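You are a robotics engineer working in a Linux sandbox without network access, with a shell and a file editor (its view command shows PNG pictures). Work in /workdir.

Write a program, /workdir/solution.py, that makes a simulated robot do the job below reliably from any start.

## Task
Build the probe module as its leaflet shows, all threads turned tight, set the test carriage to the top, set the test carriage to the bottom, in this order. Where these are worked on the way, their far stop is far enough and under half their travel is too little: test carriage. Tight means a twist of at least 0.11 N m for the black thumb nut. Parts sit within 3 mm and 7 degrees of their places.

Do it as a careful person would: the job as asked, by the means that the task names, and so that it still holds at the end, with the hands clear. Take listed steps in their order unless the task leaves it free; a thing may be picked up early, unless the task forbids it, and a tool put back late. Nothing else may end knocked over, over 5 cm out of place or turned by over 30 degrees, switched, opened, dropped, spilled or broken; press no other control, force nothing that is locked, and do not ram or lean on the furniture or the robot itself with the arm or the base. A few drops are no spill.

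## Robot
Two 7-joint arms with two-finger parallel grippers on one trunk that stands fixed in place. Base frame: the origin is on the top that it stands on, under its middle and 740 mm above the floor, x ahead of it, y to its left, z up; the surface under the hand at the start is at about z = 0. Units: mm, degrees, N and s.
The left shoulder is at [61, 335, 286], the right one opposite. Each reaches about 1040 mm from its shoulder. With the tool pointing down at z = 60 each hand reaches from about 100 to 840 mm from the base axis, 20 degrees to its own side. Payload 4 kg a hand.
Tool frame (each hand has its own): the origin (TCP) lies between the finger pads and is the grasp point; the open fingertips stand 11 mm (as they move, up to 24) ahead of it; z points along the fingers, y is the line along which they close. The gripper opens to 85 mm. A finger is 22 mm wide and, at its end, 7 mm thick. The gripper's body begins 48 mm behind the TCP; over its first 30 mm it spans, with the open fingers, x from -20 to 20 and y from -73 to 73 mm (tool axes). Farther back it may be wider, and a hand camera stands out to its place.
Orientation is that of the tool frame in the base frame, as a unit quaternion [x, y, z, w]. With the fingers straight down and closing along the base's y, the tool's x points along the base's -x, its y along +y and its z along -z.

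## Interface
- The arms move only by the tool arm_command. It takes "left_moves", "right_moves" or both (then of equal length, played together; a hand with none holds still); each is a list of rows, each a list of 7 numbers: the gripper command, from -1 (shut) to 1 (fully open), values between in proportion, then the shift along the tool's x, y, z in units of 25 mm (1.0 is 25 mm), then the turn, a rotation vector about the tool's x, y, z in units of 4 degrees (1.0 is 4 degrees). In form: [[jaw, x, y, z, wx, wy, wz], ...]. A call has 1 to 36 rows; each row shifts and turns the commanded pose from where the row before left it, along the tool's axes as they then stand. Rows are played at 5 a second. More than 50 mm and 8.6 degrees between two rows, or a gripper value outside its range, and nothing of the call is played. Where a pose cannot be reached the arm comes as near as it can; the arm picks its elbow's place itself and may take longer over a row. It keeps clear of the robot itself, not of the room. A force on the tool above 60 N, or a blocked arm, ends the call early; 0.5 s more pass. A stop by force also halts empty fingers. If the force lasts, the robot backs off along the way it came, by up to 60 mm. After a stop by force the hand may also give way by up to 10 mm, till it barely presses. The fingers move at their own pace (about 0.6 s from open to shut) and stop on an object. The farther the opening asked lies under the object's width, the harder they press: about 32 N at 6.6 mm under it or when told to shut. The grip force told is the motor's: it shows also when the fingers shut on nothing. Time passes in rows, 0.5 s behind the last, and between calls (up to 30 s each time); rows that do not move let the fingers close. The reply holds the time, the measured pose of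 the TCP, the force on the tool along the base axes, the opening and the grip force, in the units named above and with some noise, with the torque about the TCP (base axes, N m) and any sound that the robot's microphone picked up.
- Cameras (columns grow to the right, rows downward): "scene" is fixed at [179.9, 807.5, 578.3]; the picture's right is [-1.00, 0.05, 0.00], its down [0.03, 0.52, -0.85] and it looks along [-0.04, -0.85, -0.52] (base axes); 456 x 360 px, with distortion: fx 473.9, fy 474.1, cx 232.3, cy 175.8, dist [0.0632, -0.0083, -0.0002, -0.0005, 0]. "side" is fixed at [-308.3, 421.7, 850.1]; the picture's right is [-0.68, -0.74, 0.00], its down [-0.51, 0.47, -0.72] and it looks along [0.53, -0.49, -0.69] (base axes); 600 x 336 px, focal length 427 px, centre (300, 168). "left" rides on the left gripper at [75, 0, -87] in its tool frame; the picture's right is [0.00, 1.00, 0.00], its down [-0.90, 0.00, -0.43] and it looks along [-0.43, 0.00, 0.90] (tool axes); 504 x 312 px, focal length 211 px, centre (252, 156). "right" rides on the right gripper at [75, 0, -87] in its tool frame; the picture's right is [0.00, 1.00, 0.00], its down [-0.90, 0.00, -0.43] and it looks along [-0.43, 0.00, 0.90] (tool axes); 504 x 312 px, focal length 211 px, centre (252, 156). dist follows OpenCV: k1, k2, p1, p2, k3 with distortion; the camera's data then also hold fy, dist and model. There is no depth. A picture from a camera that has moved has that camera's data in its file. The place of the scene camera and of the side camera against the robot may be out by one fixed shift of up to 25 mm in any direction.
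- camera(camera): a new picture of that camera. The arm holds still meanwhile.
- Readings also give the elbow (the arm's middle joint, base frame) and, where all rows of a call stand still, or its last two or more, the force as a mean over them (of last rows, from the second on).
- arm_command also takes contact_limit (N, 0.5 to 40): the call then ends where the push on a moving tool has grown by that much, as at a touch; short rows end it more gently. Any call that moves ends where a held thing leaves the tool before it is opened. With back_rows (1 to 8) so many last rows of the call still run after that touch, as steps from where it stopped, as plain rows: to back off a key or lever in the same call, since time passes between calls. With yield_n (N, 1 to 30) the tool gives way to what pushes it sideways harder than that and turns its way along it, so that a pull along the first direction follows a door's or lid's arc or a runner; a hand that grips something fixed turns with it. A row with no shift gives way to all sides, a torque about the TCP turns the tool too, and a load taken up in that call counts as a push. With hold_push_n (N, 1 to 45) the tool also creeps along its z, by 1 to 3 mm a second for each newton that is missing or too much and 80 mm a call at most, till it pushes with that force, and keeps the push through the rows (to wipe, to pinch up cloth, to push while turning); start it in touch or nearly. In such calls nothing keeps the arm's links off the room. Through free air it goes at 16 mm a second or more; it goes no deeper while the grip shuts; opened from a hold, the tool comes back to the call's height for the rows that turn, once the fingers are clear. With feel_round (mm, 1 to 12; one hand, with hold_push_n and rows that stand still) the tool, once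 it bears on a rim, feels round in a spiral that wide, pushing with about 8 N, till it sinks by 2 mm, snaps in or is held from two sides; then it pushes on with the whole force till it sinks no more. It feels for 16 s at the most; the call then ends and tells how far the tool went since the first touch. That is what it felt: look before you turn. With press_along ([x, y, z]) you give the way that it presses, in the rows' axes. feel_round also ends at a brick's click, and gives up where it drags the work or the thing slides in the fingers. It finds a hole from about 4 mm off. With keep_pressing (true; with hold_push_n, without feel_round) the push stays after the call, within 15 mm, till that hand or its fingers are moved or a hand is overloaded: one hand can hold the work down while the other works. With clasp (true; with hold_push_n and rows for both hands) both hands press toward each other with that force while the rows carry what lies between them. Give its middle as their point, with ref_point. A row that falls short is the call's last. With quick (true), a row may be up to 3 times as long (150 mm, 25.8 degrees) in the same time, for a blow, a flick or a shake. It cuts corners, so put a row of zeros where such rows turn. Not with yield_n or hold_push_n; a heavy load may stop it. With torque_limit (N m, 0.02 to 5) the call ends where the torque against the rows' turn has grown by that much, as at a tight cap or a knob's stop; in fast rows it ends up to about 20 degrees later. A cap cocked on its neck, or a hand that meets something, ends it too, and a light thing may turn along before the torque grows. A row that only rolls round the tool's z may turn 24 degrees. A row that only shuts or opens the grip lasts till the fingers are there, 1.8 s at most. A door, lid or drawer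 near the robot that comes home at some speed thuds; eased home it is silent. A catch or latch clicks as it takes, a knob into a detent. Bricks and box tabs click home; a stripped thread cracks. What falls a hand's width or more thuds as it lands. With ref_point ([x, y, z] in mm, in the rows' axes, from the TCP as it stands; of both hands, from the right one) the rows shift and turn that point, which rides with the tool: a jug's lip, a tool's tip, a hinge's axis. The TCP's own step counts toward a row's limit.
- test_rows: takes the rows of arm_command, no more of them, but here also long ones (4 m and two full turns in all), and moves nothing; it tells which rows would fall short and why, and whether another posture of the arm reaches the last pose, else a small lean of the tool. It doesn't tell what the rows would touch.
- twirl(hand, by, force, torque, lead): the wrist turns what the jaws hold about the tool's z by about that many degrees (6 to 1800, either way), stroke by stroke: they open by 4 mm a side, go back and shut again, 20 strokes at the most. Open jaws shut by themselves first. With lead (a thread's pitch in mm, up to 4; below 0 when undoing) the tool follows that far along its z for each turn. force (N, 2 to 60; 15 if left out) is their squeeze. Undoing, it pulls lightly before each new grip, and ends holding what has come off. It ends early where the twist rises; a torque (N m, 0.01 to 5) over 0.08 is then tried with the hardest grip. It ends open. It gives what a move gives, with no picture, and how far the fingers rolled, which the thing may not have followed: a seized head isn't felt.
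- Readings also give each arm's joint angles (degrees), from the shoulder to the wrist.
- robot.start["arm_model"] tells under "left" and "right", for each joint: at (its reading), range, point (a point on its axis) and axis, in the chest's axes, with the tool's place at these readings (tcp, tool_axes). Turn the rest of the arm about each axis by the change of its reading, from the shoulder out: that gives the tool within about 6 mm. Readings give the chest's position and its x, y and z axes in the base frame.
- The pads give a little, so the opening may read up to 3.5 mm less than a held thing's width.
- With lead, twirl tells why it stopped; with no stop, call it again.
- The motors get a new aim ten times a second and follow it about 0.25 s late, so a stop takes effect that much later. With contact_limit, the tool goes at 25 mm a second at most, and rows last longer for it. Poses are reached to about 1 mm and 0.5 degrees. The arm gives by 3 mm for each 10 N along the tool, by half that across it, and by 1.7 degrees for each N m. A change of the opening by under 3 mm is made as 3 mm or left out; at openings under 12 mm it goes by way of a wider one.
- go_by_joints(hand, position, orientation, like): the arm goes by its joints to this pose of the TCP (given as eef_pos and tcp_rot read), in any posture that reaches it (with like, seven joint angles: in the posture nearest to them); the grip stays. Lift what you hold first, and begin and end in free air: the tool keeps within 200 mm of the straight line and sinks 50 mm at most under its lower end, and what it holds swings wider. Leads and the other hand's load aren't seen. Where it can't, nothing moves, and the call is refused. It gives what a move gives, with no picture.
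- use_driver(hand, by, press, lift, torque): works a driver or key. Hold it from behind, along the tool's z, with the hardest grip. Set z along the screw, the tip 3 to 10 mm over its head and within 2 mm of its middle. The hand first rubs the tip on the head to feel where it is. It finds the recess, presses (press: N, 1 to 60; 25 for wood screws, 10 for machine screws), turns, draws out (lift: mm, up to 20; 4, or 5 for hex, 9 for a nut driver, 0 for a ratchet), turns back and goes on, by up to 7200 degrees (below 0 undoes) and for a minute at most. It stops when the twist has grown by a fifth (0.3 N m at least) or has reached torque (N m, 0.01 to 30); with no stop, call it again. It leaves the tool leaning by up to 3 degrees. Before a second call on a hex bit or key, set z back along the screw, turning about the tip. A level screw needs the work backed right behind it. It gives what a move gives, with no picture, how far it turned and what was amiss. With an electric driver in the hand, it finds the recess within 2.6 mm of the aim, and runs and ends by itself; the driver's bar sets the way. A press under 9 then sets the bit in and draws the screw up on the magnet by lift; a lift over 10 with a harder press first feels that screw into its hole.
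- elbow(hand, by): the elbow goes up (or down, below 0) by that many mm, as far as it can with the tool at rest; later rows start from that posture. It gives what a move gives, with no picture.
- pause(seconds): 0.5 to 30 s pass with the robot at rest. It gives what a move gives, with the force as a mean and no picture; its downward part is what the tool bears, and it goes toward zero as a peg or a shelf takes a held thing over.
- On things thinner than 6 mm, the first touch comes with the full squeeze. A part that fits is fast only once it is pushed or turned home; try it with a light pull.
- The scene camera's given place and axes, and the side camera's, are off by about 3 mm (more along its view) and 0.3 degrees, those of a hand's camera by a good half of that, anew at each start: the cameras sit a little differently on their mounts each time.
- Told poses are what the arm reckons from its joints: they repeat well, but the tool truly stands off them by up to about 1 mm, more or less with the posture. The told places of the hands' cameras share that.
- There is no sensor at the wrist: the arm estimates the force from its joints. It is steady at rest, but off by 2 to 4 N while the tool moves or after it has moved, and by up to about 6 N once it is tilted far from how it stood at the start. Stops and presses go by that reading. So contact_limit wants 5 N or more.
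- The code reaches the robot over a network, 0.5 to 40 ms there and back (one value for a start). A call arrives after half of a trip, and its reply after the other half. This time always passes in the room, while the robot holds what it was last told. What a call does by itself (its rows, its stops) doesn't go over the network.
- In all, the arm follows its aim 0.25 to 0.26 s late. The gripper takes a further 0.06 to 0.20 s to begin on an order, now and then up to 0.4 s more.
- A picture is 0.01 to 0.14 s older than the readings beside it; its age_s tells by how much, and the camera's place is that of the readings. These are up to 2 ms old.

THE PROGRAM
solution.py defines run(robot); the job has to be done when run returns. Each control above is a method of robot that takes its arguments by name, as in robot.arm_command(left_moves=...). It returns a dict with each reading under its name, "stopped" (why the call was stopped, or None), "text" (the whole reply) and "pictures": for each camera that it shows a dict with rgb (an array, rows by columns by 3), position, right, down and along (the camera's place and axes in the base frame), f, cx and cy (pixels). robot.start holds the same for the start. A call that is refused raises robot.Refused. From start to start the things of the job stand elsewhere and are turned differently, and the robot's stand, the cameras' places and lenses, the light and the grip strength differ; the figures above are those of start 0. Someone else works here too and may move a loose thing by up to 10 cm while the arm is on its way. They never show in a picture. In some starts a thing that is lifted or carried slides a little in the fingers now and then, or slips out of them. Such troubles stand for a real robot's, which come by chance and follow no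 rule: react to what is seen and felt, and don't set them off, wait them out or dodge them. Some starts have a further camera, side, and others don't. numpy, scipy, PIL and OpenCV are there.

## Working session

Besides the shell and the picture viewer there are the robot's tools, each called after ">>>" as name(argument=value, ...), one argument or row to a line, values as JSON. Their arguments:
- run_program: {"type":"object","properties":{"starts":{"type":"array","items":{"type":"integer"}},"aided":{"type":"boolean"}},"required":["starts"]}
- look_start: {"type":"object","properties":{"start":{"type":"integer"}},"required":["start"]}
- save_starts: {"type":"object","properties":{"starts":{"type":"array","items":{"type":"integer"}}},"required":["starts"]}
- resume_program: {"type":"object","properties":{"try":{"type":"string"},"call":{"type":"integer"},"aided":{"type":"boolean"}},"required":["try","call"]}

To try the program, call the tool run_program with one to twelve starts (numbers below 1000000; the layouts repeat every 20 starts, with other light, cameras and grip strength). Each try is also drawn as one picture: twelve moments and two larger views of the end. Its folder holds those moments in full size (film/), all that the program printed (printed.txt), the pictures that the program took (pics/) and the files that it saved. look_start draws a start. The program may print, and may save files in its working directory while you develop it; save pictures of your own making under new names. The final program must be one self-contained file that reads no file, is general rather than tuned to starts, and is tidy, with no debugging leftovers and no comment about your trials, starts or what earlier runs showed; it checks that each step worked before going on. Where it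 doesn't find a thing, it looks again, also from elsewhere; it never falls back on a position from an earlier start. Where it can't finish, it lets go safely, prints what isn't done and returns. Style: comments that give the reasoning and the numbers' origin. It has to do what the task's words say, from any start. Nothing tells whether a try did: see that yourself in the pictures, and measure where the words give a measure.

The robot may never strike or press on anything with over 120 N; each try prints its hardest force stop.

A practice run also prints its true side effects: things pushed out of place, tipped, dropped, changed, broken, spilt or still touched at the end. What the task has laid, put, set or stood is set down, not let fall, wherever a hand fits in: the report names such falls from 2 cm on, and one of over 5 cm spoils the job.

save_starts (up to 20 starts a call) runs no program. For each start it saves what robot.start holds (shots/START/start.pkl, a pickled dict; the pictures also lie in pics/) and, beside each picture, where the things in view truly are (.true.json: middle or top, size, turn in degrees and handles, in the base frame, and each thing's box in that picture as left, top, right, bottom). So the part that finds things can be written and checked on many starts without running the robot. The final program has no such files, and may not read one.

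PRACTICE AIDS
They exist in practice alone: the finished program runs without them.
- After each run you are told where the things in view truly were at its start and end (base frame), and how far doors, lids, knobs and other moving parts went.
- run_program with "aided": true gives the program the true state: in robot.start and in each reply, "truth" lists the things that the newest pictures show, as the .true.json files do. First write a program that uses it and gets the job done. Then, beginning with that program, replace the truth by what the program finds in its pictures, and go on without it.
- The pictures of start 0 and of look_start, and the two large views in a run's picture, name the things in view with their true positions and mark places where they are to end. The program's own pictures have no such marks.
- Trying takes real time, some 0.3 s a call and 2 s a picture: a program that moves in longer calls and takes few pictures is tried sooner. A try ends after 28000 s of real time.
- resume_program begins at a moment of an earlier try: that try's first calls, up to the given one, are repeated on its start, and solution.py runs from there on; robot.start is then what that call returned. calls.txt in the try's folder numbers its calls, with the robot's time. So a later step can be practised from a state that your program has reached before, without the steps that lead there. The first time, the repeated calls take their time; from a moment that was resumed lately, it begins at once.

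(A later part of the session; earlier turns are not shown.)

```bash
cd /workdir && sed -n 1,290p dev/job.py
```

```text
# ----------------------------------------------------------------------------- ways to take hold

def grasps(part, tipped, lows, pitches, asides):
    """Tool poses that pinch a part so that it can be put down resting `tipped`, each with a cost.

    The fingertips are then at one of the heights `lows`; `asides` shift them across the part.
    """
    kind, body = part.kind, part.shape.solids[0]
    frame = part.pose @ resting(kind, tipped).inverse    # rides with the part, and is level once it rests so
    centre = resting(kind, tipped) @ body.centre
    axis = part.pose @ (body.centre + np.arange(0.25 - body.half[2], body.half[2], 0.5)[:, None] * UP)
    t = fingertip(width(kind))
    corners = np.array([[11, 0, t], [-11, 0, t]])
    floor = (part.pose @ part.shape.skin)[:, 2].min()
    for yaw in np.arange(0, 360.0, min(kind.period, 180) or 15):
        for pitch in pitches:
            R = pointing(yaw, float(pitch))
            lean = angle(frame.R @ R[:, 2], -UP)
            if lean > 66 or abs((frame.R @ R)[2, 1]) > 0.15:
                continue
            for low in lows:
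                for aside in asides:
                    p = centre - (t - 10) * R[:, 2] + aside * turn(UP, yaw) @ X
                    p[2] = low - (corners @ R.T)[:, 2].min()
                    tool = frame @ Pose(p, R)
                    tool = tool.shifted(max(0, floor + 1.8 - (tool @ corners)[:, 2].min()) * UP)
                    x, _, z = (tool.inverse @ axis).T
                    held = 0.5 * ((np.abs(x) < 9.5) & (z < t - 1)).sum()    # mm of its length that lie between the pads
                    if held > 4:
                        yield tool, lean / 5 + abs(aside) / 2 + max(0, 7 - held) + abs(low - lows[0]) / 4


def back(pose, by):
    return pose @ Pose([0, 0, -by])


# ----------------------------------------------------------------------------- the job

HOVER = STUD_TOP + 14    # the height of a part's underside while it is lined up over the plate
RAISED = 65.0    # the carriage is lifted by this much to get at what lies under it: less than half its travel


class Job:
    def __init__(self, robot):
        robot = Spy(robot)  #dbg
        self.link = Link(robot)
        DBG.link = self.link  #dbg
        self.arms = [Arm(self.link, name) for name in ("left", "right")]
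        self.bench = Bench([Thing(MAST, Pose())] + [Thing(ARM_FOOT, Pose(arm.chain.shoulder)) for arm in self.arms])
        self.random = np.random.default_rng(0)

    # ---- getting about

    def other(self, arm):
        return self.arms[arm is self.arms[0]]

    def park(self, arm, things):
        if np.abs(arm.joints - PARKED)[:6].max() > 2:
            travel(arm, PARKED, things + self.other(arm).as_things())
        arm.busy = False

    def begin(self, plan, things=None):
        """Takes an arm to the first pose of a plan, with the other one out of its way."""
        arm, things = plan.arm, things or self.bench.things()
        self.park(self.other(arm), things)
        arm.busy = True
        if not arm.part and arm.asked > plan.opening + 20:
            arm.set_opening(plan.opening)
        travel(arm, plan.posture, things + self.other(arm).as_things())
        if not arm.part:
            arm.asked = plan.opening
        arm.slide(plan.route[0])

    @staticmethod
    def is_at(plan):
        return plan.arm.busy and np.abs(plan.posture - plan.arm.joints).max() < 12

    def back_off(self, arm):
        """Leaves the work straight up or back along the fingers, whichever is the freer."""
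        arm.aim, things = arm.pose, self.bench.things()
        ways = [arm.aim.way_to(goal, 10, 8) for goal in (arm.aim.shifted(90 * UP), back(arm.aim, 90))]
        if gaps(arm, arm.joints, things)[0] < SPARE:
            arm.slide(max(ways, key=lambda way: np.minimum(hand_gaps(arm.hand, way, things), 5).sum())[-1], pace=(15, 8))

    # ---- looking

    def survey(self):
        """Looks the whole bench over from above the height of anything on it."""
        # Nothing is known yet, so the hands stay high and the elbows within 110 mm outside the shoulders.
        unknown = [box(100, 900, -600, 700, 0, 290), box(-400, 900, -600, self.arms[1].chain.shoulder[1] - 110, 0, 1200)]
        things = self.bench.fixed + [Thing(Shape([solid], 400), Pose()) for solid in unknown]
        views = [arm.look() for arm in self.arms]
        for arm in self.arms:
            if arm.pose.p[2] < 345:
                arm.slide(arm.pose.shifted((345 - arm.pose.p[2]) * UP))
        for shift in (0, 80):
            for arm in self.arms:
                for x, y, yaw in ((220, 250, -90), (420, 250, -90), (420, 20, -90), (220, 20, -90), (300, 130, 0)):
                    pose = Pose([x + shift, arm.side * (y + shift), 335], pointing(arm.side * yaw))
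                    if plan := cheapest([Option(0, [pose], 85)], [arm], things):
                        self.begin(plan, things)
                        views.append(arm.look())
            if self.bench.find_stand(views):
                return self.bench.update(views, REACHED)
        raise Trouble("the test stand was not found")

    def inspect(self, spot, sought=None):
        """Looks at a spot on the bench from somewhere that shows the ground about it; from elsewhere each time."""
        things = self.bench.things()
        ground = lattice([-20, 0, 20], [-20, 0, 20], [8]) + [*spot[:2], 0]
        ground = ground[np.min([thing.distance(ground) for thing in self.bench.steady], 0) > 3]
        options = []
        for yaw, pitch, distance in lattice(np.arange(0, 360, 30), [0, 20, 40], [240, 280]) if len(ground) else ():
            # The spot is to show 12 degrees above the picture's middle, clear of the fingers.
            R = pointing(yaw, pitch)
            camera = ground.mean(0) - distance * pointing(yaw, pitch + 13)[:, 2]
            hidden = 1 - in_sight(camera, ground, self.bench.steady).mean()
            tool = Pose(camera - R @ self.arms[0].nominal.p, R)
            options.append(Option(25 * hidden + pitch / 20 + self.random.uniform(0, 2), [tool], 60))
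        if plan := cheapest(options, self.arms, things):
            note('INSPECT',np.round(spot),plan.arm.name,round(plan.route[0].yaw),round(180-plan.route[0].tilt),round(plan.cost,1))  #dbg
            self.begin(plan)
            self.bench.update([plan.arm.look()], square(spot, 170), sought)

    def locate(self, kind):
        """The likeliest sighting of a kind; where there is none, it is searched for, first near the hand."""
        bench = self.bench
        under_plate = list(bench.stand @ np.array([[-35.0, 0, 0], [45, 0, 0]]))
        for _ in range(2):
            spots = [*lattice(np.arange(110, 600, 200), np.arange(-330, 400, 170), [0])]
            hand = max(self.arms, key=lambda arm: arm.busy).pose.p * [1, 1, 0]
            for spot in [hand] + under_plate + sorted(spots, key=lambda spot: np.linalg.norm(spot - hand)):
                if bench.best(kind):
                    return bench.best(kind)
                self.inspect(spot, kind)
            if not bench.best(kind) and bench.raised < 10:
                self.move_carriage(RAISED)
        raise Trouble(f"the {kind.name} was not found")

    # ---- taking a part

    def place_options(self, kind, grip, x):
        """Ways to bring a part that is held like this home: a pose to look from, one above the seat, and the seat."""
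        for yaw in np.arange(0, 360.0, kind.period or 7.5):
            home = self.bench.carriage.pose @ Pose([x, 0, kind.seat], turn(UP, yaw)) @ grip.inverse
            above = home.shifted((HOVER - kind.seat) * UP)
            route = [above.shifted(((35 if x < 10 else -30) - x) * self.bench.stand.R[:, 0]), above, home]
            if kind is not NUT:
                yield Option(abs(wrap(home.yaw - self.bench.stand.yaw, 180)) / 30, route, round(width(kind)) + 7)
                continue
            # A nut needs room for the strokes that turn it, too, with 15 degrees to spare at their end.
            tight = home.shifted((NUT_TIGHT - kind.seat) * UP)
            for stroke_, cost in ((180, 0), (120, 4)):
                yield Option(cost, route + [tight.turned(a) for a in np.linspace(0, stroke_ + 15, 6)[1:]], 30)

    def plan_place(self, arm, kind, grip, x, things):
        return cheapest(self.place_options(kind, grip, x), [arm], things)

    def plan_aside(self, arm, kind, grip, tipped, things):
        """A way to stand a part that is held like this on a free spot between the robot and the stand's sides."""
        spots = self.bench.stand @ lattice(np.arange(-160, 41, 40), np.arange(-200, 181, 40), [0])
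        spots = spots[spots[:, 0] > 140]
        room = np.min([thing.distance(spots + z * UP) for thing in things for z in (10, 45)], 0) - kind.shape.radius
        merit = np.linalg.norm(spots - arm.pose.p * [1, 1, 0], axis=1) / 100 + np.maximum(70 - room, 0) / 8
        options = []
        for i in [i for i in np.argsort(merit)[:8] if room[i] > 25]:
            for yaw in np.arange(0, 360.0, 30):
                down = Pose(spots[i], turn(UP, yaw)) @ resting(kind, tipped) @ grip.inverse
                options.append(Option(merit[i], [down.shifted(90 * UP), down], min(round(width(kind)) + 14, 85)))
        return cheapest(options, [arm], things)

    def plan_pick(self, part, x):
        """How to take a part, and how it is to rest if it must be put down for a better grip first (else None)."""
        kind, things = part.kind, self.bench.things(part)
        rise = (17 if kind is BOARD and part.pose.tilt < 20 else 2) * UP    # the board has to come out of its slot

        def attempt(tipped, ways, onward):
            options = [Option(cost + extra, [back(tool, 120), back(tool, 50), tool], min(round(width(kind)) + room, 85))
                       for tool, cost in ways for room, extra in ((14, 0), (7, 3))]
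            known = {}

            def further(arm, plan):
                grip = plan.route[-1].inverse @ part.pose
                skin = part.pose @ part.shape.skin
                shown = max(in_sight(tool @ arm.mount.p, skin, things).mean() for tool in plan.route[:2])
                way_out = along([tool.shifted(rise) @ grip for tool in plan.route[::-1]])
                room = clearance(part.shape, way_out, things)
                if shown < 0.6 or room.min() < min(room[0], 2) - 1:
                    return np.inf
                # Grips that differ by a turn of the part that leaves it the same are put down in the same way.
                rested = resting(kind, tipped) @ grip.inverse
                heading = wrap(rested.yaw, kind.period or 1) if not tipped else rested.yaw
                key = (arm, round(heading / 20), *np.round(grip.p), *np.round(grip.z, 1))
                if key not in known:
                    known[key] = onward(arm, grip)
                return 6 * (1 - shown) + known[key].cost / 2 if known[key] else np.inf

            return cheapest(options, self.arms, things, further)

        if self.bench.raised < 10:
            # A nut is turned about the tool's axis, so it is held straight and in the middle.
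            pitches, asides = ([0], [0]) if kind is NUT else (range(-45, 46, 15) if kind.period > 90 else range(-30, 31, 15), (0, -6, 6))
            ways = grasps(part, 0, (kind.low, kind.low + 8), pitches, asides)
            if plan := attempt(0, ways, lambda arm, grip: self.plan_place(arm, kind, grip, x, things)):
                return plan, None
        tipped = 90 if part.pose.tilt > 160 else 0
        lows = sorted({max(1.8, kind.low + by) for by in (8, 0, -8, -16)}, key=lambda low: abs(low - kind.low))
        ways = grasps(part, tipped, lows, (0, 15, 30, 35, 45, -15, -30, -45, -55, -60, -65), (0, -6, 6))
        return attempt(tipped, ways, lambda arm, grip: self.plan_aside(arm, kind, grip, tipped, things)), tipped

    def fetch(self, kind, x):
        """Ends with a part of this kind in a hand, held so that it can be brought home; gives that arm."""
        bench, seen, stuck = self.bench, [], 0
        for _ in range(16):
            part = self.locate(kind)
            plan, tipped = self.plan_pick(part, x)
            note('PLAN',kind.name,part.middle.round(1),round(part.pose.tilt),round(part.pose.yaw),round(part.score,2),*((plan.arm.name,'yaw',round(plan.route[-1].yaw),'lean',round(180-plan.route[-1].tilt),'open',plan.opening,'cost',round(plan.cost,1),'tipped',tipped,plan.posture.round()) if plan else ['none']),true(kind.name,part.middle))  #dbg
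            if not plan:
                stuck += 1
                if stuck == 2 and bench.raised < 10 and bench.carriage.distance(part.middle) < 90:
                    self.move_carriage(RAISED)
                self.inspect(part.middle, kind)
                seen = []
            elif not (seen and self.is_at(plan)):
                self.begin(plan)
                seen = [plan.arm.look()]
                bench.update(seen, square(part.middle, 120), kind)
            else:
                taken, seen = self.pick(part, plan, seen), []
                if taken and tipped is None:
                    return plan.arm
                if taken:
                    self.set_aside(plan.arm, tipped)
                    if bench.raised > 10:
                        self.move_carriage(0)
        raise Trouble(f"the {kind.name} could not be taken")

    def pick(self, part, plan, views):
        """Takes a part after a second look from nearer; tells whether it is in the hand."""
        arm, bench, kind = plan.arm, self.bench, part.kind
        far, near, tool = plan.route
        others, grip = bench.things(part), tool.inverse @ part.pose
        arm.asked = plan.opening
        arm.slide(far, near)
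        views = views + [arm.look()]
        before = part.pose
        turns = kind.period or 20 < part.pose.tilt < 160
        score = appraise(part, [Cues(view, bench.steady) for view in views], others, 3, 3 if turns else 0)
        tool = part.pose @ grip.inverse
        note('  near',(part.pose.p-before.p).round(1),round(score,2),part.middle.round(1),round(part.pose.tilt,1),round(part.pose.yaw,1),true(kind.name,part.middle))  #dbg
        if score < SURE or match(part, views[-1:], others)[0] < score / 2 or hand_gaps(arm.hand, [tool], others)[0] < -0.5:
            bench.update(views[-1:], square(part.middle, 120), kind)
            arm.slide(far)
            return False
        arm.slide(back(tool, 45))
        if arm.feel_to((tool, 5)) and np.linalg.norm(arm.pose.p - tool.p) > 2.5:
            raise Trouble(f"the fingers met something on their way to the {kind.name}")
        # Shutting centres the part between the fingers.
        grip.p[[0, 2]] = (arm.pose.inverse @ part.pose).p[[0, 2]]
        arm.set_opening(0)
        note('  shut',arm.opening,arm.reading('gripper_force'),(arm.pose.p-tool.p).round(1),arm.force)  #dbg
        bench.sightings = [other for other in bench.sightings if not other.overlaps(part)]
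        if not -4 < arm.opening - width(kind) < 2.5:
            arm.set_opening(min(max(plan.opening, arm.opening + 8), 85))
            arm.slide(near, far, pace=(15, 8))
            return False
        arm.part, arm.grip = part, grip
        self.see_load(arm)  #dbg
        rise = (17 if kind is BOARD else 2) * UP
        arm.slide(tool.shifted(rise), near.shifted(rise), pace=(8, 8))
        arm.slide(far.shifted(rise))
        return True

    def see_load(self, arm):
        """A view past the load, after checking that it is still there."""
        view = arm.look()
        load = Thing(arm.part.shape, view.tool @ arm.grip)
        out = []  #dbg
        for sp in ([3,.3,.01,.01,.01,.01],[3,.3,3,.01,4,.01]):  #dbg
            p = refine(load,[view],[],sp,view.tool.R); d = view.tool.inverse @ p  #dbg
            out += [(d.p-arm.grip.p).round(1),Rotation.from_matrix(d.R@arm.grip.R.T).as_rotvec(degrees=True)[1].round(1),match(Thing(load.shape,p),[view])[0].round(2)]  #dbg
        note('  in hand',match(load,[view])[0].round(2),*out,'w',arm.opening,'at',load.middle.round(1),true(arm.part.kind.name,load.middle))  #dbg
        if arm.opening < width(arm.part.kind) - 5:
            raise Dropped(f"the {arm.part.kind.name} is no longer in the hand")
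        view.own.append(load)
        return view

    # ---- putting a part down
```

```bash
cd /workdir && sed -n 290,560p dev/job.py; cat dev/build.py
```

```text
    # ---- putting a part down

    def let_go(self, arm, opening):
        part, arm.part = arm.part, None
        part.pose = arm.pose @ arm.grip
        arm.ease()
        arm.set_opening(opening)
        return part

    def set_aside(self, arm, tipped=0):
        """Stands the load on a free spot of the bench."""
        kind = arm.part.kind
        for looked in range(4):
            plan = self.plan_aside(arm, kind, arm.grip, tipped, self.bench.things())
            if not plan:
                break
            above, down = plan.route
            note('ASIDE',down.p.round(),round(down.yaw),round(180-down.tilt),plan.posture.round())  #dbg
            if looked and self.is_at(plan):
                arm.slide(above, down.shifted(15 * UP), pace=(20, 8))
                arm.feel_to((down.shifted(3 * UP), 4), (down.shifted(-6 * UP), 1), limit=5)
                note('  down',(arm.pose.p-down.p).round(1),arm.force)  #dbg
                part = self.let_go(arm, plan.opening)
                part.pose, part.score = down @ arm.grip, SURE + 0.1
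                self.bench.sightings.append(part)
                return arm.slide(down.shifted(30 * UP), above, pace=(15, 8))
            self.begin(plan)
            self.bench.update([self.see_load(arm)], square((down @ arm.grip).p, 120))
        raise Trouble(f"there is no free spot for the {kind.name}")

    def sight_stand(self, views):
        """Fits the carriage to views from this posture; they share the arm's small errors, which so drop out."""
        bench = self.bench
        before = bench.carriage.pose  #dbg
        bench.move_carriage(refine(bench.carriage, views, bench.things(bench.carriage), [1.1, 1.1, 0.7, 0.01, 0.01, 0.2], search=1.6))
        note('  stand',(bench.carriage.pose.p-before.p).round(1),bench.carriage.pose.p.round(1),round(bench.carriage.pose.yaw,2),match(bench.carriage,views,bench.things(bench.carriage))[0].round(2))  #dbg

    def insert(self, arm, home):
        """Lowers the load toward its seat, feeling for the way in where it catches; gives the mm that it stands too high."""
        kind = arm.part.kind
        mouth = kind.mouth - kind.seat

        def excess():
            return arm.pose.p[2] - home.p[2]

        def up(by):
            return Pose([*arm.aim.p[:2], home.p[2] + by], home.R)

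        arm.feel_to((up(mouth + 3), 5), (up(mouth - 3), 1.5), (up(2), 4), (up(-2), 1.2))
        note('  insert',(arm.pose.p-home.p).round(1),arm.force)  #dbg
        for _ in range(2):
            if excess() > (5 if kind is WHEEL else 2.2):
                arm.press(9, rows=3, feel_round=4)
                note('  feel',(arm.pose.p-home.p).round(1),arm.force)  #dbg
        # The pads hold a little over 20 N by friction.
        arm.press(min(kind.push, 15))
        note('  press',(arm.pose.p-home.p).round(1),arm.force)  #dbg
        return excess()

    def place(self, arm, x):
        """Brings the load home; tells whether it is there."""
        bench, kind = self.bench, arm.part.kind
        for _ in range(3):
            plan = self.plan_place(arm, kind, arm.grip, x, bench.things())
            if not plan:
                break
            note('PLACE',kind.name,'yaw',round(plan.route[2].yaw),'cost',round(plan.cost,1),plan.posture.round())  #dbg
            self.begin(plan)
            views = [self.see_load(arm)]
            arm.slide(plan.route[1])
            views.append(self.see_load(arm))
            before = bench.carriage.pose
            self.sight_stand(views)
            aside, above, home, *strokes = [bench.carriage.pose @ before.inverse @ pose for pose in plan.route]
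            arm.slide(above)
            if self.insert(arm, home) > (5 if kind is WHEEL else 2.2):
                arm.slide(Pose([*arm.pose.p[:2], above.p[2]], above.R), pace=(10, 8))
                continue
            part = self.let_go(arm, plan.opening)
            part.pose = bench.carriage.pose @ Pose([x, 0, kind.seat], (bench.carriage.pose.inverse @ home @ arm.grip).R)
            bench.seated.append(part)
            if kind is NUT:
                self.tighten(arm, part, round(wrap(home.yaw - strokes[-1].yaw - 180) + 180) - 15)
            arm.slide(Pose([*arm.pose.p[:2], above.p[2]], arm.aim.R), pace=(15, 8))
            if kind.push > 15:
                self.press_home(arm, part)
            return self.check(arm, part, [Pose(pose.p, arm.aim.R) for pose in (above, aside)])
        self.set_aside(arm)
        return False

    def press_home(self, arm, part):
        """Pushes a part the last of its way with the shut fingertips."""
        top = part.pose @ (part.shape.skin[:, 2].max() * UP)
        options = []
        for yaw in np.arange(0, 360.0, 15):
            touch = Pose(top + (fingertip(0) + 1) * UP, pointing(yaw))
            options.append(Option(0, [touch.shifted((HOVER - top[2]) * UP), touch], 0))
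        plan = cheapest(options, [arm], self.bench.things(part))
        if not plan:
            raise Trouble(f"the fingers cannot get at the {part.kind.name}")
        leave = arm.aim
        above, touch = plan.route
        if not self.is_at(plan):
            self.begin(plan)
        arm.set_opening(0)
        arm.slide(above, touch.shifted(12 * UP), pace=(20, 8))
        arm.feel_to((touch.shifted(-3 * UP), 1.5))
        note('  touch',(arm.pose.p-touch.p).round(1),arm.force)  #dbg
        arm.press(max(part.kind.push, 20), rows=8)
        note('  pressed',(arm.pose.p-touch.p).round(1),arm.force)  #dbg
        arm.slide(above, pace=(15, 8))

    def check(self, arm, part, stations):
        """Looks at a part that has been put in from two places, and tells whether it sits where it should."""
        bench, views = self.bench, []
        arm.asked = 85.0
        for station in stations:
            arm.slide(station.shifted(max(0, HOVER + 25 - station.p[2]) * UP))
            views.append(arm.look())
        self.sight_stand(views)
        others = bench.things(part)
        pose = refine(part, views, others, [1.5, 1.5, 3, 0.01, 0.01, 2 if part.kind.period else 0.01], search=4)
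        score, off = match(Thing(part.shape, pose), views, others)[0], pose.p - part.pose.p
        note('CHECK',part.kind.name,off.round(1),round(score,2),part.middle.round(1),true(part.kind.name,part.middle))  #dbg
        if score > LIKELY and np.abs(off).max() < 2.5:
            return True
        bench.seated.remove(part)
        return False

    def tighten(self, arm, nut, stroke_):
        """Screws down the nut that stands between the open fingers."""
        start, tight = arm.aim, 0
        lowest = start.p[2] + NUT_TIGHT - NUT.seat - 1

        def roll(by, step):
            return [arm.aim.turned(a) for a in np.linspace(0, by, int(abs(by) / step) + 2)[1:]]

        # Six turns take it down to the cover; three more allow for the thread's start.
        for _ in range(9 * 360 // stroke_):
            lead = THREAD_PITCH if arm.pose.p[2] > lowest else 0
            stopped = arm.call("twirl", hand=arm.name, by=stroke_, lead=lead, torque=0.2)
            note('  twirl',(arm.pose.p-start.p).round(1),round(arm.pose.yaw),arm.opening,arm.force)  #dbg
            arm.asked = 29.0
            arm.play(roll(-(wrap(start.yaw - arm.pose.yaw - 150) + 150), 23), rest=0)
            arm.play([Pose([*start.p[:2], max(arm.pose.p[2], lowest)], start.R)])
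            tight = tight + 1 if stopped and "twist" in stopped else 0
            if tight == 2:
                break
        else:
            raise Trouble("the thumb nut does not come tight")
        # The wrist's feel for twist is rough. The pads slip on the knurl at about twice the twist that is asked for.
        arm.set_opening(0)
        arm.play(roll(100, 8), torque_limit=0.35)
        note('  last stroke',round(wrap(start.yaw-arm.pose.yaw)),arm.opening)  #dbg
        arm.set_opening(29)
        nut.pose = nut.pose.shifted((NUT_TIGHT - NUT.seat) * UP)

    # ---- the carriage

    def move_carriage(self, *heights):
        """Takes the carriage by its handle to each of these heights in turn; it is eased against the stops at the ends."""
        bench = self.bench
        riding = [bench.carriage] + bench.seated
        still = bench.things(*riding)
        bare = Thing(Shape(CARRIAGE.solids[:-1], 2.5), bench.carriage.pose)
        options = []
        for yaw, lean, outward in lattice([90, -90], [10, 20, 30, 45], [0, 7, 14]):
            # The fingers close across the handle, and lean away from the module.
            R = bench.stand.R @ pointing(yaw, lean * np.sign(yaw))
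            tool = Pose(bench.carriage.pose @ (HANDLE - outward * Y) - (fingertip(15) - 9) * R[:, 2], R)
            ends = [tool.shifted((height - bench.raised) * UP) for height in (max(heights), heights[-1])]
            route = [back(tool, 110), back(tool, 50), tool, *ends, back(ends[-1], 110)]
            for opening in (32, 24):
                gap = clearance(gripper(opening), along(route[:3]), [bare] + bench.seated).min()
                if gap > 2:
                    options.append(Option(lean / 15 + outward / 4 + max(0, 10 - gap) + (opening < 30), route, opening))
        plan = cheapest(options, self.arms, still)
        if not plan:
            raise Trouble("there is no way to the carriage's handle")
        arm, before = plan.arm, bench.carriage.pose
        note('CARRIAGE',heights,arm.name,round(plan.route[2].yaw),round(180-plan.route[2].tilt),(before.inverse@plan.route[2]).p.round(1),plan.opening,round(plan.cost,1),plan.posture.round())  #dbg
        self.begin(plan)
        views = [arm.look()]
        arm.slide(plan.route[1])
        self.sight_stand(views + [arm.look()])
        tool = bench.carriage.pose @ before.inverse @ plan.route[2]
        arm.slide(back(tool, 30))
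        if arm.feel_to((tool, 5)) and np.linalg.norm(arm.pose.p - tool.p) > 3:
            raise Trouble("the fingers met something on their way to the handle")
        arm.set_opening(0)
        note('  shut',arm.opening,(arm.pose.p-tool.p).round(1),arm.force)  #dbg
        reached = []
        if 11 < arm.opening < 18:
            below = arm.pose.p[2] - bench.raised
            for height in heights:
                way = np.sign(height - bench.raised)
                goal = Pose([*tool.p[:2], below + height], tool.R)
                legs = [(goal.shifted(-8 * way * UP), 5), (goal.shifted(12 * way * UP), 2)] if height in (0, TRAVEL) else [(goal, 5)]
                touched = arm.feel_to(*legs, limit=15)
                self.link.call("pause", seconds=1.0)
                bench.move_carriage(bench.carriage.pose.shifted((arm.pose.p[2] - below - bench.raised) * UP))
                note('  moved',round(bench.raised,1),touched,arm.force,arm.opening)  #dbg
                arm.look(); note('  truth',true('carriage'))  #dbg
                reached.append(abs(bench.raised - height) < 3)
            arm.play([arm.pose])
        arm.set_opening(plan.opening)
        arm.slide(back(arm.aim, 50), pace=(15, 8))
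        views = [arm.look()]
        arm.slide(back(arm.aim, 60))
        self.sight_stand(views + [arm.look()])
        note('  truth',true('carriage'))  #dbg
        if not (reached and all(reached) and abs(bench.raised - heights[-1]) < 3):
            raise Trouble("the carriage did not go where it should")

    # ---- the whole

    def recover(self):
        """After trouble: gets the hands clear and empty."""
        for arm in self.arms:
            if arm.part and arm.opening < width(arm.part.kind) - 5:
                arm.part = None
            if arm.busy:
                if not arm.part and arm.asked == 0:
                    arm.set_opening(min(arm.opening + 10, 85))
                self.back_off(arm)
            if arm.part:
                self.set_aside(arm)

    def persist(self, step):
        """Tries a step till it tells that it has worked, up to five times."""
        why = None
        for _ in range(5):
            try:
                if why:
                    self.recover()
                if step() is not False:
                    return
                why = "it did not end up in its place"
            except Trouble as trouble:
                why = str(trouble)
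                if isinstance(trouble, Dropped):
                    for arm in self.arms:
                        arm.part = None
            note('TROUBLE',why)  #dbg
        raise Trouble(why)

    def finish(self):
        self.recover()
        for arm in self.arms:
            if self.bench.stand:
                self.park(arm, self.bench.things())


def run(robot):
    job = Job(robot)
    steps = [("finding the things", job.survey)]
    steps += [(f"the {kind.name}", lambda kind=kind, x=x: job.place(job.fetch(kind, x), x)) for kind, x in STEPS]
    steps += [("the carriage's run to the top and the bottom", lambda: job.move_carriage(TRAVEL, 0))]
    try:
        while steps:
            job.persist(steps[0][1])
            steps.pop(0)
    except Trouble as trouble:
        print(f"Stopped, because {trouble}. Not done: {', '.join(name for name, _ in steps)}.")
    try:
        job.persist(job.finish)
    except Trouble as trouble:
        print(f"The hands are not clear, because {trouble}.")
    note('END',len(steps))  #dbg
import sys,re
args=sys.argv[1:]; final='final' in args; mods=[a for a in args if a!='final'] or ['job']
src=''.join(open(f'/workdir/dev/{m}.py').read() for m in ['head']+([] if final else ['dbg'])+['geom','chain','models','see','find','arm']+mods)
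if final: src=''.join(l for l in src.splitlines(True) if not l.rstrip().endswith('#dbg'))
open('/workdir/solution.py','w').write(src); compile(src,'s','exec'); print(len(src.splitlines()),'lines')
```

```bash
cd /workdir && python dev/build.py
```

```text
1767 lines
```

>>> run_program(
  starts=[0],
  aided=true,
)

```text
start 0: the program ran to its end; ended at 1012 s after 486 calls; force stops 0; side effects: none; picture: runs/020_start0/film.png
truly, at the start (base frame, mm): brass guide bush middle [92.0, 116.0, 10.0], turned -79.0 degrees; red probe plunger middle [244.0, 233.0, 28.0], turned -174.0 degrees; blue coil spring middle [250.0, 306.0, 17.0], turned 58.0 degrees; green sensor board middle [382.0, 229.0, 20.0], turned -67.0 degrees; small square motor middle [163.0, -124.0, 21.0], turned 91.0 degrees; spacer tube middle [135.0, -43.0, 29.0], turned -44.0 degrees; spacer tube middle [163.0, -208.0, 29.0], turned 21.0 degrees; white module cover middle [230.0, -303.0, 30.0], turned 149.0 degrees; yellow encoder wheel middle [302.0, -105.0, 6.0], turned 110.0 degrees; black thumb nut middle [355.0, 86.0, 7.0], turned 80.0 degrees; black thumb nut middle [300.0, -56.0, 7.0], turned -7.0 degrees; test carriage middle [365.0, 53.0, 63.0], slid to 0.0 (shut 0.0, open 150.0); probe module leaflet middle [584.0, -199.0, 133.0], turned -89.0 degrees; wooden parts holder middle [341.0, 212.0, 12.0], turned -67.0 degrees; purple motor driver middle [355.0, 355.0, 13.0], turned -90.0 degrees; yellow fuse module middle [285.0, 355.0, 14.0], turned -90.0 degrees
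truly, at the end (base frame, mm): brass guide bush middle [271.0, 55.0, 55.0], turned -107.0 degrees; red probe plunger middle [271.0, 55.0, 59.0], turned 156.0 degrees; blue coil spring middle [270.0, 55.0, 92.0], turned 13.0 degrees; green sensor board middle [295.0, 57.0, 75.0], turned 90.0 degrees; small square motor middle [163.0, -124.0, 21.0], turned 91.0 degrees; spacer tube middle [135.0, -43.0, 29.0], turned -44.0 degrees; spacer tube middle [163.0, -208.0, 29.0], turned 21.0 degrees; white module cover middle [230.0, -303.0, 30.0], turned 149.0 degrees; yellow encoder wheel middle [302.0, -105.0, 6.0], turned 110.0 degrees; black thumb nut middle [355.0, 86.0, 7.0], turned 80.0 degrees; black thumb nut middle [300.0, -56.0, 7.0], turned -7.0 degrees; test carriage middle [365.0, 53.0, 63.0], slid to 0.0 (shut 0.0, open 150.0)
truly, parts that move: test carriage slides from 0 (shut) to 150 (open) mm: 0 at the start, 0 to 0 on the way, 0 at the end
Stopped, because the sensor board could not be taken. Not done: the sensor board, the motor, the encoder wheel, the spacer tube, the spacer tube, the cover, the thumb nut, the thumb nut, the carriage's run to the top and the bottom.
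```

```bash
cd /workdir && grep -v "     seen" runs/020_start0/log.txt | cut -c1-330 | head -120
```

```text
[  84.1    6 #34] big [(0.55, [295.0, 56.0, -0.0], -0.1), (0.09, [550.0, 53.0, 0.0], 178.7), (0.04, [695.0, 268.0, -0.0], 118.8)]
[  84.1    8 #34] big [(0.84, [488.0, -201.0, 2.0], 1.1), (0.59, [491.0, -313.0, 0.0], 1.3), (0.52, [493.0, -413.0, 1.0], 1.3)]
[  84.1    9 #34] big [(0.01, [-34.0, -327.0, -0.0], 48.3), (0.47, [471.0, 572.0, 0.0], -4.2), (0.27, [459.0, 506.0, 1.0], 0.0)]
[  84.1   11 #34] big [(0.01, [-34.0, -327.0, -0.0], 48.3), (0.13, [486.0, 569.0, -0.0], -9.1), (0.01, [-23.0, 38.0, -0.0], -42.1)]
[  84.1   37 #34] PLAN guide bush [ 91.6 117.2  10.5] 0 0 0.71 right yaw 30 lean 0 open 36 cost 4.5 tipped None [ 67.  31. -28.  98.  17.  55. 108.] [([92.0, 116.0, 10.0], 0, -79.0, None)]
[ 118.8   39 #38] PLAN guide bush [ 91.9 116.   10.2] 0 0 0.87 right yaw 30 lean 0 open 36 cost 3.6 tipped None [ 67.  31. -28.  99.  17.  54. 108.] [([92.0, 116.0, 10.0], 0, -79.0, None)]
[ 122.4   39 #40]   near [ 0.2 -0.2 -0.2] 0.87 [ 92.1 115.8  10. ] 0.0 -0.0 [([92.0, 116.0, 10.0], 0, -79.0, None)]
[ 127.0   40 #43]   shut 21.6 31.0 [-0.  -0.2 -0.1] [-0.3 -0.2  1.3]
[ 127.0   40 #44]   in hand 0.63 [0.6 0.1 0. ] -0.0 0.72 [-0.4  0.   1.5] 0.5 0.68 w 21.6 at [ 92.5 115.7  10.3] [([92.0, 116.0, 10.0], 0, -79.0, None)]
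[ 130.5   40 #46] PLACE guide bush yaw 0 cost 6.2 [ 55.  29.   0.  93.  -0.  59. 125.]
[ 133.7   40 #49]   in hand 0.54 [ 0.5  0.  -0. ] -0.0 0.56 [ 0.9  0.  -1.2] -1.7 0.6 w 21.6 at [330.   55.6 156.3] [([330.0, 56.0, 156.0], 0, -110.0, None)]
[ 134.9   40 #51]   in hand 0.54 [ 0.6  0.  -0. ] -0.0 0.63 [-0.2  0.1  0.4] -1.7 0.64 w 21.6 at [270.4  55.8 156. ] [([270.0, 56.0, 156.0], 0, -110.0, None)]
[ 134.9   40 #51]   stand [ 0.5 -0.4 -0.2] [295.4  55.2  -0.2] -0.18 0.76
[ 135.9   40 #53]    > arm_command stopped in row 24 (right hand): the force on the tool changed by as much as was asked; the commanded pose now lies on the row's line, as far along as the tool got
[ 141.3   40 #53]   insert [ 0.2 -0.4  9.9] [0.5 0.4 1.5]
[ 141.3   40 #54]    > arm_command the right tool went since the first touch: [0.6, -0.6, -0.3]
[ 159.0   40 #54]   feel [ 0.7 -0.6  0.1] [-3.   5.   6.4]
[ 160.5   40 #55]   press [ 0.6 -0.5  0. ] [-4.2  2.7 14.7]
[ 166.6   40 #59]    resync [ 2.6 -2.9 -0.8]
[ 170.0   40 #64]   stand [ 0.  -0.1 -0.2] [295.4  55.1  -0.4] -0.2 0.72
[ 170.0   40 #64] CHECK guide bush [ 0.4 -0.   0.6] 0.87 [271.   55.2  54.6] [([271.0, 55.0, 55.0], 0, -107.0, None)]
[ 170.0   41 #64] PLAN plunger [244.1 233.6  27.8] 0 0 0.59 right yaw 30 lean 0 open 32 cost 2.9 tipped None [ 72.  44.  -0.  64.   0.  72. 138.] [([244.0, 233.0, 28.0], 0, -174.0, None)]
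[ 175.5   43 #68] PLAN plunger [244.5 233.1  27.6] 0 0 0.75 right yaw 30 lean 0 open 32 cost 2.5 tipped None [ 72.  44.  -0.  64.   0.  72. 138.] [([244.0, 233.0, 28.0], 0, -174.0, None)]
[ 178.9   43 #70]   near [ 0.5 -0.1 -0.5] 0.64 [245.  233.1  27.1] 0.0 -0.0 [([244.0, 233.0, 28.0], 0, -174.0, None)]
[ 184.0   43 #73]   shut 18.0 31.4 [-0.2 -0.2  0.2] [1.  0.7 1.5]
[ 184.0   44 #74]   in hand 0.35 [ 0.2 -0.1  0. ] 0.0 0.36 [-0.5  0.   1.8] 0.7 0.37 w 18.0 at [245.4 232.8  27.5] [([244.0, 233.0, 28.0], 1, -174.0, None)]
[ 187.5   44 #76] PLACE plunger yaw 0 cost 5.0 [ 55.  27.   0.  90.  -0.  62. 125.]
[ 190.8   44 #79]   in hand 0.36 [0.1 0.  0. ] -0.0 0.36 [-1.5  0.   1.3] -1.0 0.37 w 18.0 at [331.   55.4 173.3] [([330.0, 56.0, 174.0], 1, 156.0, None)]
[ 192.0   44 #81]   in hand 0.35 [-0.   0.1  0. ] -0.0 0.36 [-1.9  0.   2.7] -0.4 0.4 w 18.0 at [271.   55.5 173.4] [([270.0, 56.0, 174.0], 1, 156.0, None)]
[ 192.0   44 #81]   stand [-0.   0.1  0.1] [295.4  55.2  -0.3] -0.17 0.72
[ 193.1   44 #83]    > arm_command stopped in row 34 (right hand): the force on the tool changed by as much as was asked; the commanded pose now lies on the row's line, as far along as the tool got
[ 200.6   44 #83]   insert [ 0.2 -0.1  0.1] [2.6 0.8 2.5]
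[ 202.1   44 #84]   press [0.3 0.  0.1] [ 2.2 -0.1  6.5]
[ 209.1   44 #91]   stand [-0.3  0.  -0. ] [295.1  55.2  -0.3] -0.2 0.7
[ 209.1   44 #91] CHECK plunger [-0.8  0.5  1.9] 0.72 [270.8  55.2  58.4] [([271.0, 55.0, 59.0], 0, 156.0, None)]
[ 209.1   45 #91] PLAN spring [250.3 305.7  16.9] 0 0 0.77 right yaw 45 lean 0 open 26 cost 1.7 tipped None [ 73.  57.  -0.  42.   0.  81. 152.] [([250.0, 306.0, 17.0], 0, 58.0, None)]
[ 215.5   48 #95] PLAN spring [250.7 305.8  16.9] 0 0 0.75 right yaw 45 lean 0 open 26 cost 1.1 tipped None [ 73.  57.  -0.  42.   0.  81. 152.] [([250.0, 306.0, 17.0], 0, 58.0, None)]
[ 219.0   48 #97]   near [-0.1  0.1  0.2] 0.77 [250.6 306.   17.1] 0.0 -0.0 [([250.0, 306.0, 17.0], 0, 58.0, None)]
[ 223.9   48 #100]   shut 12.0 31.5 [-0.   0.3  0.2] [0.9 0.3 2.4]
[ 223.9   48 #101]   in hand 0.46 [ 0.3 -0.1  0. ] -0.0 0.47 [-0.6 -0.1  1.5] 0.5 0.49 w 12.0 at [250.6 306.1  17.3] [([250.0, 306.0, 17.0], 0, 58.0, None)]
[ 227.4   48 #103] PLACE spring yaw 0 cost 2.1 [ 55.  29.   0.  93.  -0.  58. 125.]
[ 231.7   48 #106]   in hand 0.46 [0.9 0.1 0. ] -0.0 0.49 [-1.2 -0.1  2.1] -1.0 0.54 w 12.0 at [329.9  55.4 162.5] [([330.0, 55.0, 162.0], 0, 13.0, None)]
[ 232.9   48 #108]   in hand 0.34 [2.6 0.  0. ] -0.0 0.4 [-2.9 -0.   5.5] -0.4 0.47 w 12.0 at [270.3  55.7 163. ] [([270.0, 56.0, 163.0], 0, 13.0, None)]
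[ 232.9   48 #108]   stand [-0.1 -0.1 -0.1] [295.   55.1  -0.4] -0.21 0.75
[ 233.9   48 #110]    > arm_command stopped in row 24 (right hand): the force on the tool changed by as much as was asked; the commanded pose now lies on the row's line, as far along as the tool got
[ 239.3   48 #110]   insert [0.4 0.  0.7] [ 0.9 -1.1  2.3]
[ 240.9   48 #111]   press [0.5 0.2 0.7] [ 0.6 -1.6  4.4]
[ 247.3   49 #118]   stand [ 0.5 -0.   0.1] [295.4  55.1  -0.3] -0.2 0.72
[ 247.3   49 #118] CHECK spring [-0.9  0.2 -0.1] 0.59 [271.   55.1  91.7] [([270.0, 55.0, 92.0], 0, 13.0, None)]
[ 247.3   50 #118] PLAN sensor board [383.3 228.4  19.1] 0 -157 0.69 left yaw 23 lean 15 open 50 cost 19.0 tipped None [  8.  26.   0. 103.  -8.  64. 154.] [([382.0, 229.0, 20.0], 0, -67.0, None)]
[ 258.4   52 #124] INSPECT [414. 242.   0.] left 60 0 1.2
[ 264.4   54 #127] PLAN sensor board [581.6 298.    1.3] 92 90 0.26 none [([382.0, 229.0, 20.0], 0, -67.0, None)]
[ 264.4   55 #127] INSPECT [582. 298.   1.] left 90 20 2.1
[ 270.5   57 #130] PLAN sensor board [380.5 228.8  19. ] 0 -159 0.55 left yaw -159 lean 0 open 50 cost 5.4 tipped None [ 18.  15.   0. 119.  -0.  45. -38.] [([382.0, 229.0, 20.0], 0, -67.0, None)]
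[ 280.3   61 #133] PLAN sensor board [380.9 228.1  18.2] 0 25 0.65 left yaw 25 lean 0 open 50 cost 8.5 tipped None [-15.  21. -42. 118.  19.  48. 118.] [([382.0, 229.0, 20.0], 0, -67.0, None)]
[ 293.0   63 #136] PLAN sensor board [382.6 228.5  18.8] 0 -157 0.66 left yaw -157 lean 0 open 50 cost 6.6 tipped None [ 18.  16.   0. 119.  -0.  45. -40.] [([382.0, 229.0, 20.0], 0, -67.0, None)]
[ 305.3   67 #139] PLAN sensor board [380.9 228.7  18.2] 0 24 0.64 left yaw 24 lean 0 open 50 cost 8.8 tipped None [-15.  21. -42. 118.  19.  48. 119.] [([382.0, 229.0, 20.0], 0, -67.0, None)]
[ 318.1   69 #142] PLAN sensor board [382.4 228.5  18.9] 0 -157 0.59 left yaw -157 lean 0 open 50 cost 6.8 tipped None [ 18.  16.   0. 119.  -0.  45. -41.] [([382.0, 229.0, 20.0], 0, -67.0, None)]
[ 330.3   72 #145] PLAN sensor board [380.5 228.2  18.4] 0 25 0.61 left yaw 25 lean 0 open 50 cost 8.7 tipped None [-15.  21. -42. 118.  19.  48. 118.] [([382.0, 229.0, 20.0], 0, -67.0, None)]
[ 343.1   75 #148] PLAN sensor board [382.4 228.3  19.1] 0 -157 0.66 left yaw -157 lean 0 open 50 cost 6.6 tipped None [ 18.  16.   0. 119.  -0.  45. -40.] [([382.0, 229.0, 20.0], 0, -67.0, None)]
[ 355.2   77 #151] PLAN sensor board [383.  229.2  19. ] 0 -157 0.61 left yaw -157 lean 0 open 50 cost 4.2 tipped None [ 17.  16.   0. 119.  -0.  45. -40.] [([382.0, 229.0, 20.0], 0, -67.0, None)]
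[ 358.8   77 #153]   near [-0.2 -0.2 -0.6] 0.59 [382.7 229.   18.4] 0.0 -156.7 [([382.0, 229.0, 20.0], 0, -67.0, None)]
[ 364.3   77 #156]   shut 36.0 32.0 [-0.1  0.1  0.3] [-0.6  1.   0.4]
[ 364.3   77 #157]   in hand 0.15 [-1.4 -0.  -0. ] 0.0 0.4 [-3.4  0.1  1.1] -1.6 0.51 w 36.0 at [383.2 229.3  18.1] [([382.0, 229.0, 20.0], 0, -67.0, None)]
[ 368.2   78 #159] PLACE sensor board yaw 0 cost 4.4 [ 45.  18.   0. 108.  -0.  53. 135.]
[ 379.7   78 #163]   in hand 0.29 [-1.5 -0.  -0. ] 0.0 0.55 [-1.  -0.  -0.7] 0.4 0.58 w 36.0 at [328.8  54.8 165.7] [([331.0, 55.0, 167.0], 0, 89.0, None)]
[ 380.7   78 #165]   in hand 0.21 [-1.5 -0.2 -0. ] 0.0 0.58 [-1.5 -0.2  0.1] 0.4 0.59 w 36.0 at [293.6  54.6 165.1] [([296.0, 55.0, 167.0], 0, 89.0, None)]
[ 380.7   78 #165]   stand [-0.7 -0.4  0.2] [294.7  54.7  -0. ] -0.05 0.76
[ 381.8   78 #167]    > arm_command stopped in row 23 (left hand): the force on the tool changed by as much as was asked; the commanded pose now lies on the row's line, as far along as the tool got
[ 386.9   78 #167]   insert [ 0.3 -0.1  7.3] [ 1.1 -0.7 -0.2]
[ 386.9   78 #168]    > arm_command the left tool went since the first touch: [2.7, 2.4, -8.9] | stopped in row 3 (left hand): it sank and bears again, or is held from two sides; the commanded pose is now the measured one
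[ 392.2   78 #168]   feel [ 3.1  2.4 -1.4] [-2.2 -0.8  0.4]
[ 393.7   78 #169]   press [ 3.1  2.3 -1.5] [-4.3  2.1 14.8]
[ 401.8   78 #177]   stand [ 0.2  0.1 -0.2] [294.9  54.8  -0.2] -0.01 0.72
[ 401.8   78 #177] CHECK sensor board [-0.5  2.  -3.6] 0.52 [293.3  54.8  74.8] [([295.0, 57.0, 75.0], 8, 90.0, None)]
[ 401.8   78 #177] TROUBLE it did not end up in its place
[ 401.8   78 #177] PLAN sensor board [258.2 273.1   1.9] 90 0 0.17 none [([295.0, 57.0, 75.0], 8, 90.0, None)]
[ 401.8   79 #177] INSPECT [258. 273.   2.] left 60 0 2.7
[ 406.6   81 #181] PLAN sensor board [232.  436.5   1.6] 91 180 0.21 none [([295.0, 57.0, 75.0], 8, 90.0, None)]
[ 406.6   81 #181] INSPECT [232. 437.   2.] left 150 20 3.1
[ 414.5   83 #184] PLAN sensor board [337.5 561.8   1.5] 91 91 0.42 none [([295.0, 57.0, 75.0], 8, 90.0, None)]
[ 414.5   83 #184] INSPECT [337. 562.   2.] left -150 0 1.2
[ 419.6   85 #187] PLAN sensor board [332.8 486.4  -0.6] 98 -89 0.44 none [([295.0, 57.0, 75.0], 8, 90.0, None)]
[ 419.6   85 #187] INSPECT [333. 486.  -1.] left -150 0 0.3
[ 423.9   87 #190] PLAN sensor board [233.9 485.9   3.1] 86 101 0.23 none [([295.0, 57.0, 75.0], 8, 90.0, None)]
[ 423.9   87 #190] INSPECT [234. 486.   3.] left 180 20 1.7
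[ 428.6   89 #193] PLAN sensor board [348.6 646.6   1.8] 90 6 0.37 none [([295.0, 57.0, 75.0], 8, 90.0, None)]
[ 428.6   89 #193] INSPECT [349. 647.   2.] left -150 0 1.1
[ 433.6   92 #196] PLAN sensor board [332.5 479.9   0.6] 93 91 0.37 none [([295.0, 57.0, 75.0], 8, 90.0, None)]
[ 433.6   92 #196] INSPECT [333. 480.   1.] left 180 0 0.7
[ 438.3   94 #199] PLAN sensor board [231.9 606.3   2.6] 88 87 0.34 none [([295.0, 57.0, 75.0], 8, 90.0, None)]
[ 438.3   94 #199] INSPECT [232. 606.   3.] left 180 0 0.9
[ 443.6   96 #202] PLAN sensor board [357.8 635.1   1. ] 92 0 0.53 none [([295.0, 57.0, 75.0], 8, 90.0, None)]
[ 443.6   96 #202] INSPECT [358. 635.   1.] left 150 0 0.9
[ 448.3   98 #205] PLAN sensor board [209.2 736.3   1.5] 91 -20 0.27 none [([295.0, 57.0, 75.0], 8, 90.0, None)]
[ 448.3   98 #205] INSPECT [209. 736.   2.] left 150 0 1.1
[ 453.5  100 #208] PLAN sensor board [233.4 482.1   3.3] 87 2 0.21 none [([295.0, 57.0, 75.0], 8, 90.0, None)]
[ 453.5  100 #208] INSPECT [233. 482.   3.] left 90 0 2.7
[ 458.9  102 #211] PLAN sensor board [295.  650.6   1.7] 91 -90 0.37 none [([295.0, 57.0, 75.0], 8, 90.0, None)]
[ 458.9  102 #211] INSPECT [295. 651.   2.] left 60 0 1.5
[ 464.2  105 #214] PLAN sensor board [342.4 484.4   0.8] 93 -91 0.55 none [([295.0, 57.0, 75.0], 8, 90.0, None)]
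[ 464.2  105 #214] INSPECT [342. 484.   1.] left 30 0 1.1
[ 468.9  107 #217] PLAN sensor board [286.7 649.9   0.9] 93 -90 0.29 none [([295.0, 57.0, 75.0], 8, 90.0, None)]
[ 468.9  107 #217] INSPECT [287. 650.   1.] left 60 0 1.5
[ 473.6  109 #220] INSPECT [297. 668.   0.] left 120 0 1.3
[ 479.4  111 #223] PLAN sensor board [215.7 734.7   1. ] 93 -90 0.19 none [([295.0, 57.0, 75.0], 8, 90.0, None)]
[ 479.4  111 #223] INSPECT [216. 735.   1.] left 120 0 0.4
[ 484.0  113 #226] PLAN sensor board [210.7 866.    1.4] 91 94 0.19 none [([295.0, 57.0, 75.0], 8, 90.0, None)]
[ 484.0  113 #226] INSPECT [211. 866.   1.] left 150 0 0.7
[ 489.0  115 #229] TROUBLE the sensor board could not be taken
[ 489.0  115 #229] INSPECT [200. 872.   0.] left 180 0 1.3
[ 494.2  118 #232] INSPECT [260.  56.   0.] left 90 40 7.6
[ 507.1  121 #237] INSPECT [340.  55.   0.] left 90 40 2.7
[ 511.6  123 #240] PLAN sensor board [248.5 220.6   2.5] 89 109 0.2 none [([295.0, 57.0, 75.0], 8, 90.0, None)]
[ 511.6  123 #240] INSPECT [249. 221.   3.] left 150 20 2.4
[ 520.0  126 #244] INSPECT [274. 205.   0.] left 120 0 1.8
[ 525.8  129 #247] INSPECT [260.  56.   0.] left 90 40 4.2
[ 532.6  131 #250] INSPECT [340.  55.   0.] left 90 40 4.2
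[ 537.3  134 #253] PLAN sensor board [248.  224.3   2.5] 89 -70 0.18 none [([295.0, 57.0, 75.0], 8, 90.0, None)]
[ 537.3  134 #253] INSPECT [248. 224.   2.] left 180 20 2.6
```

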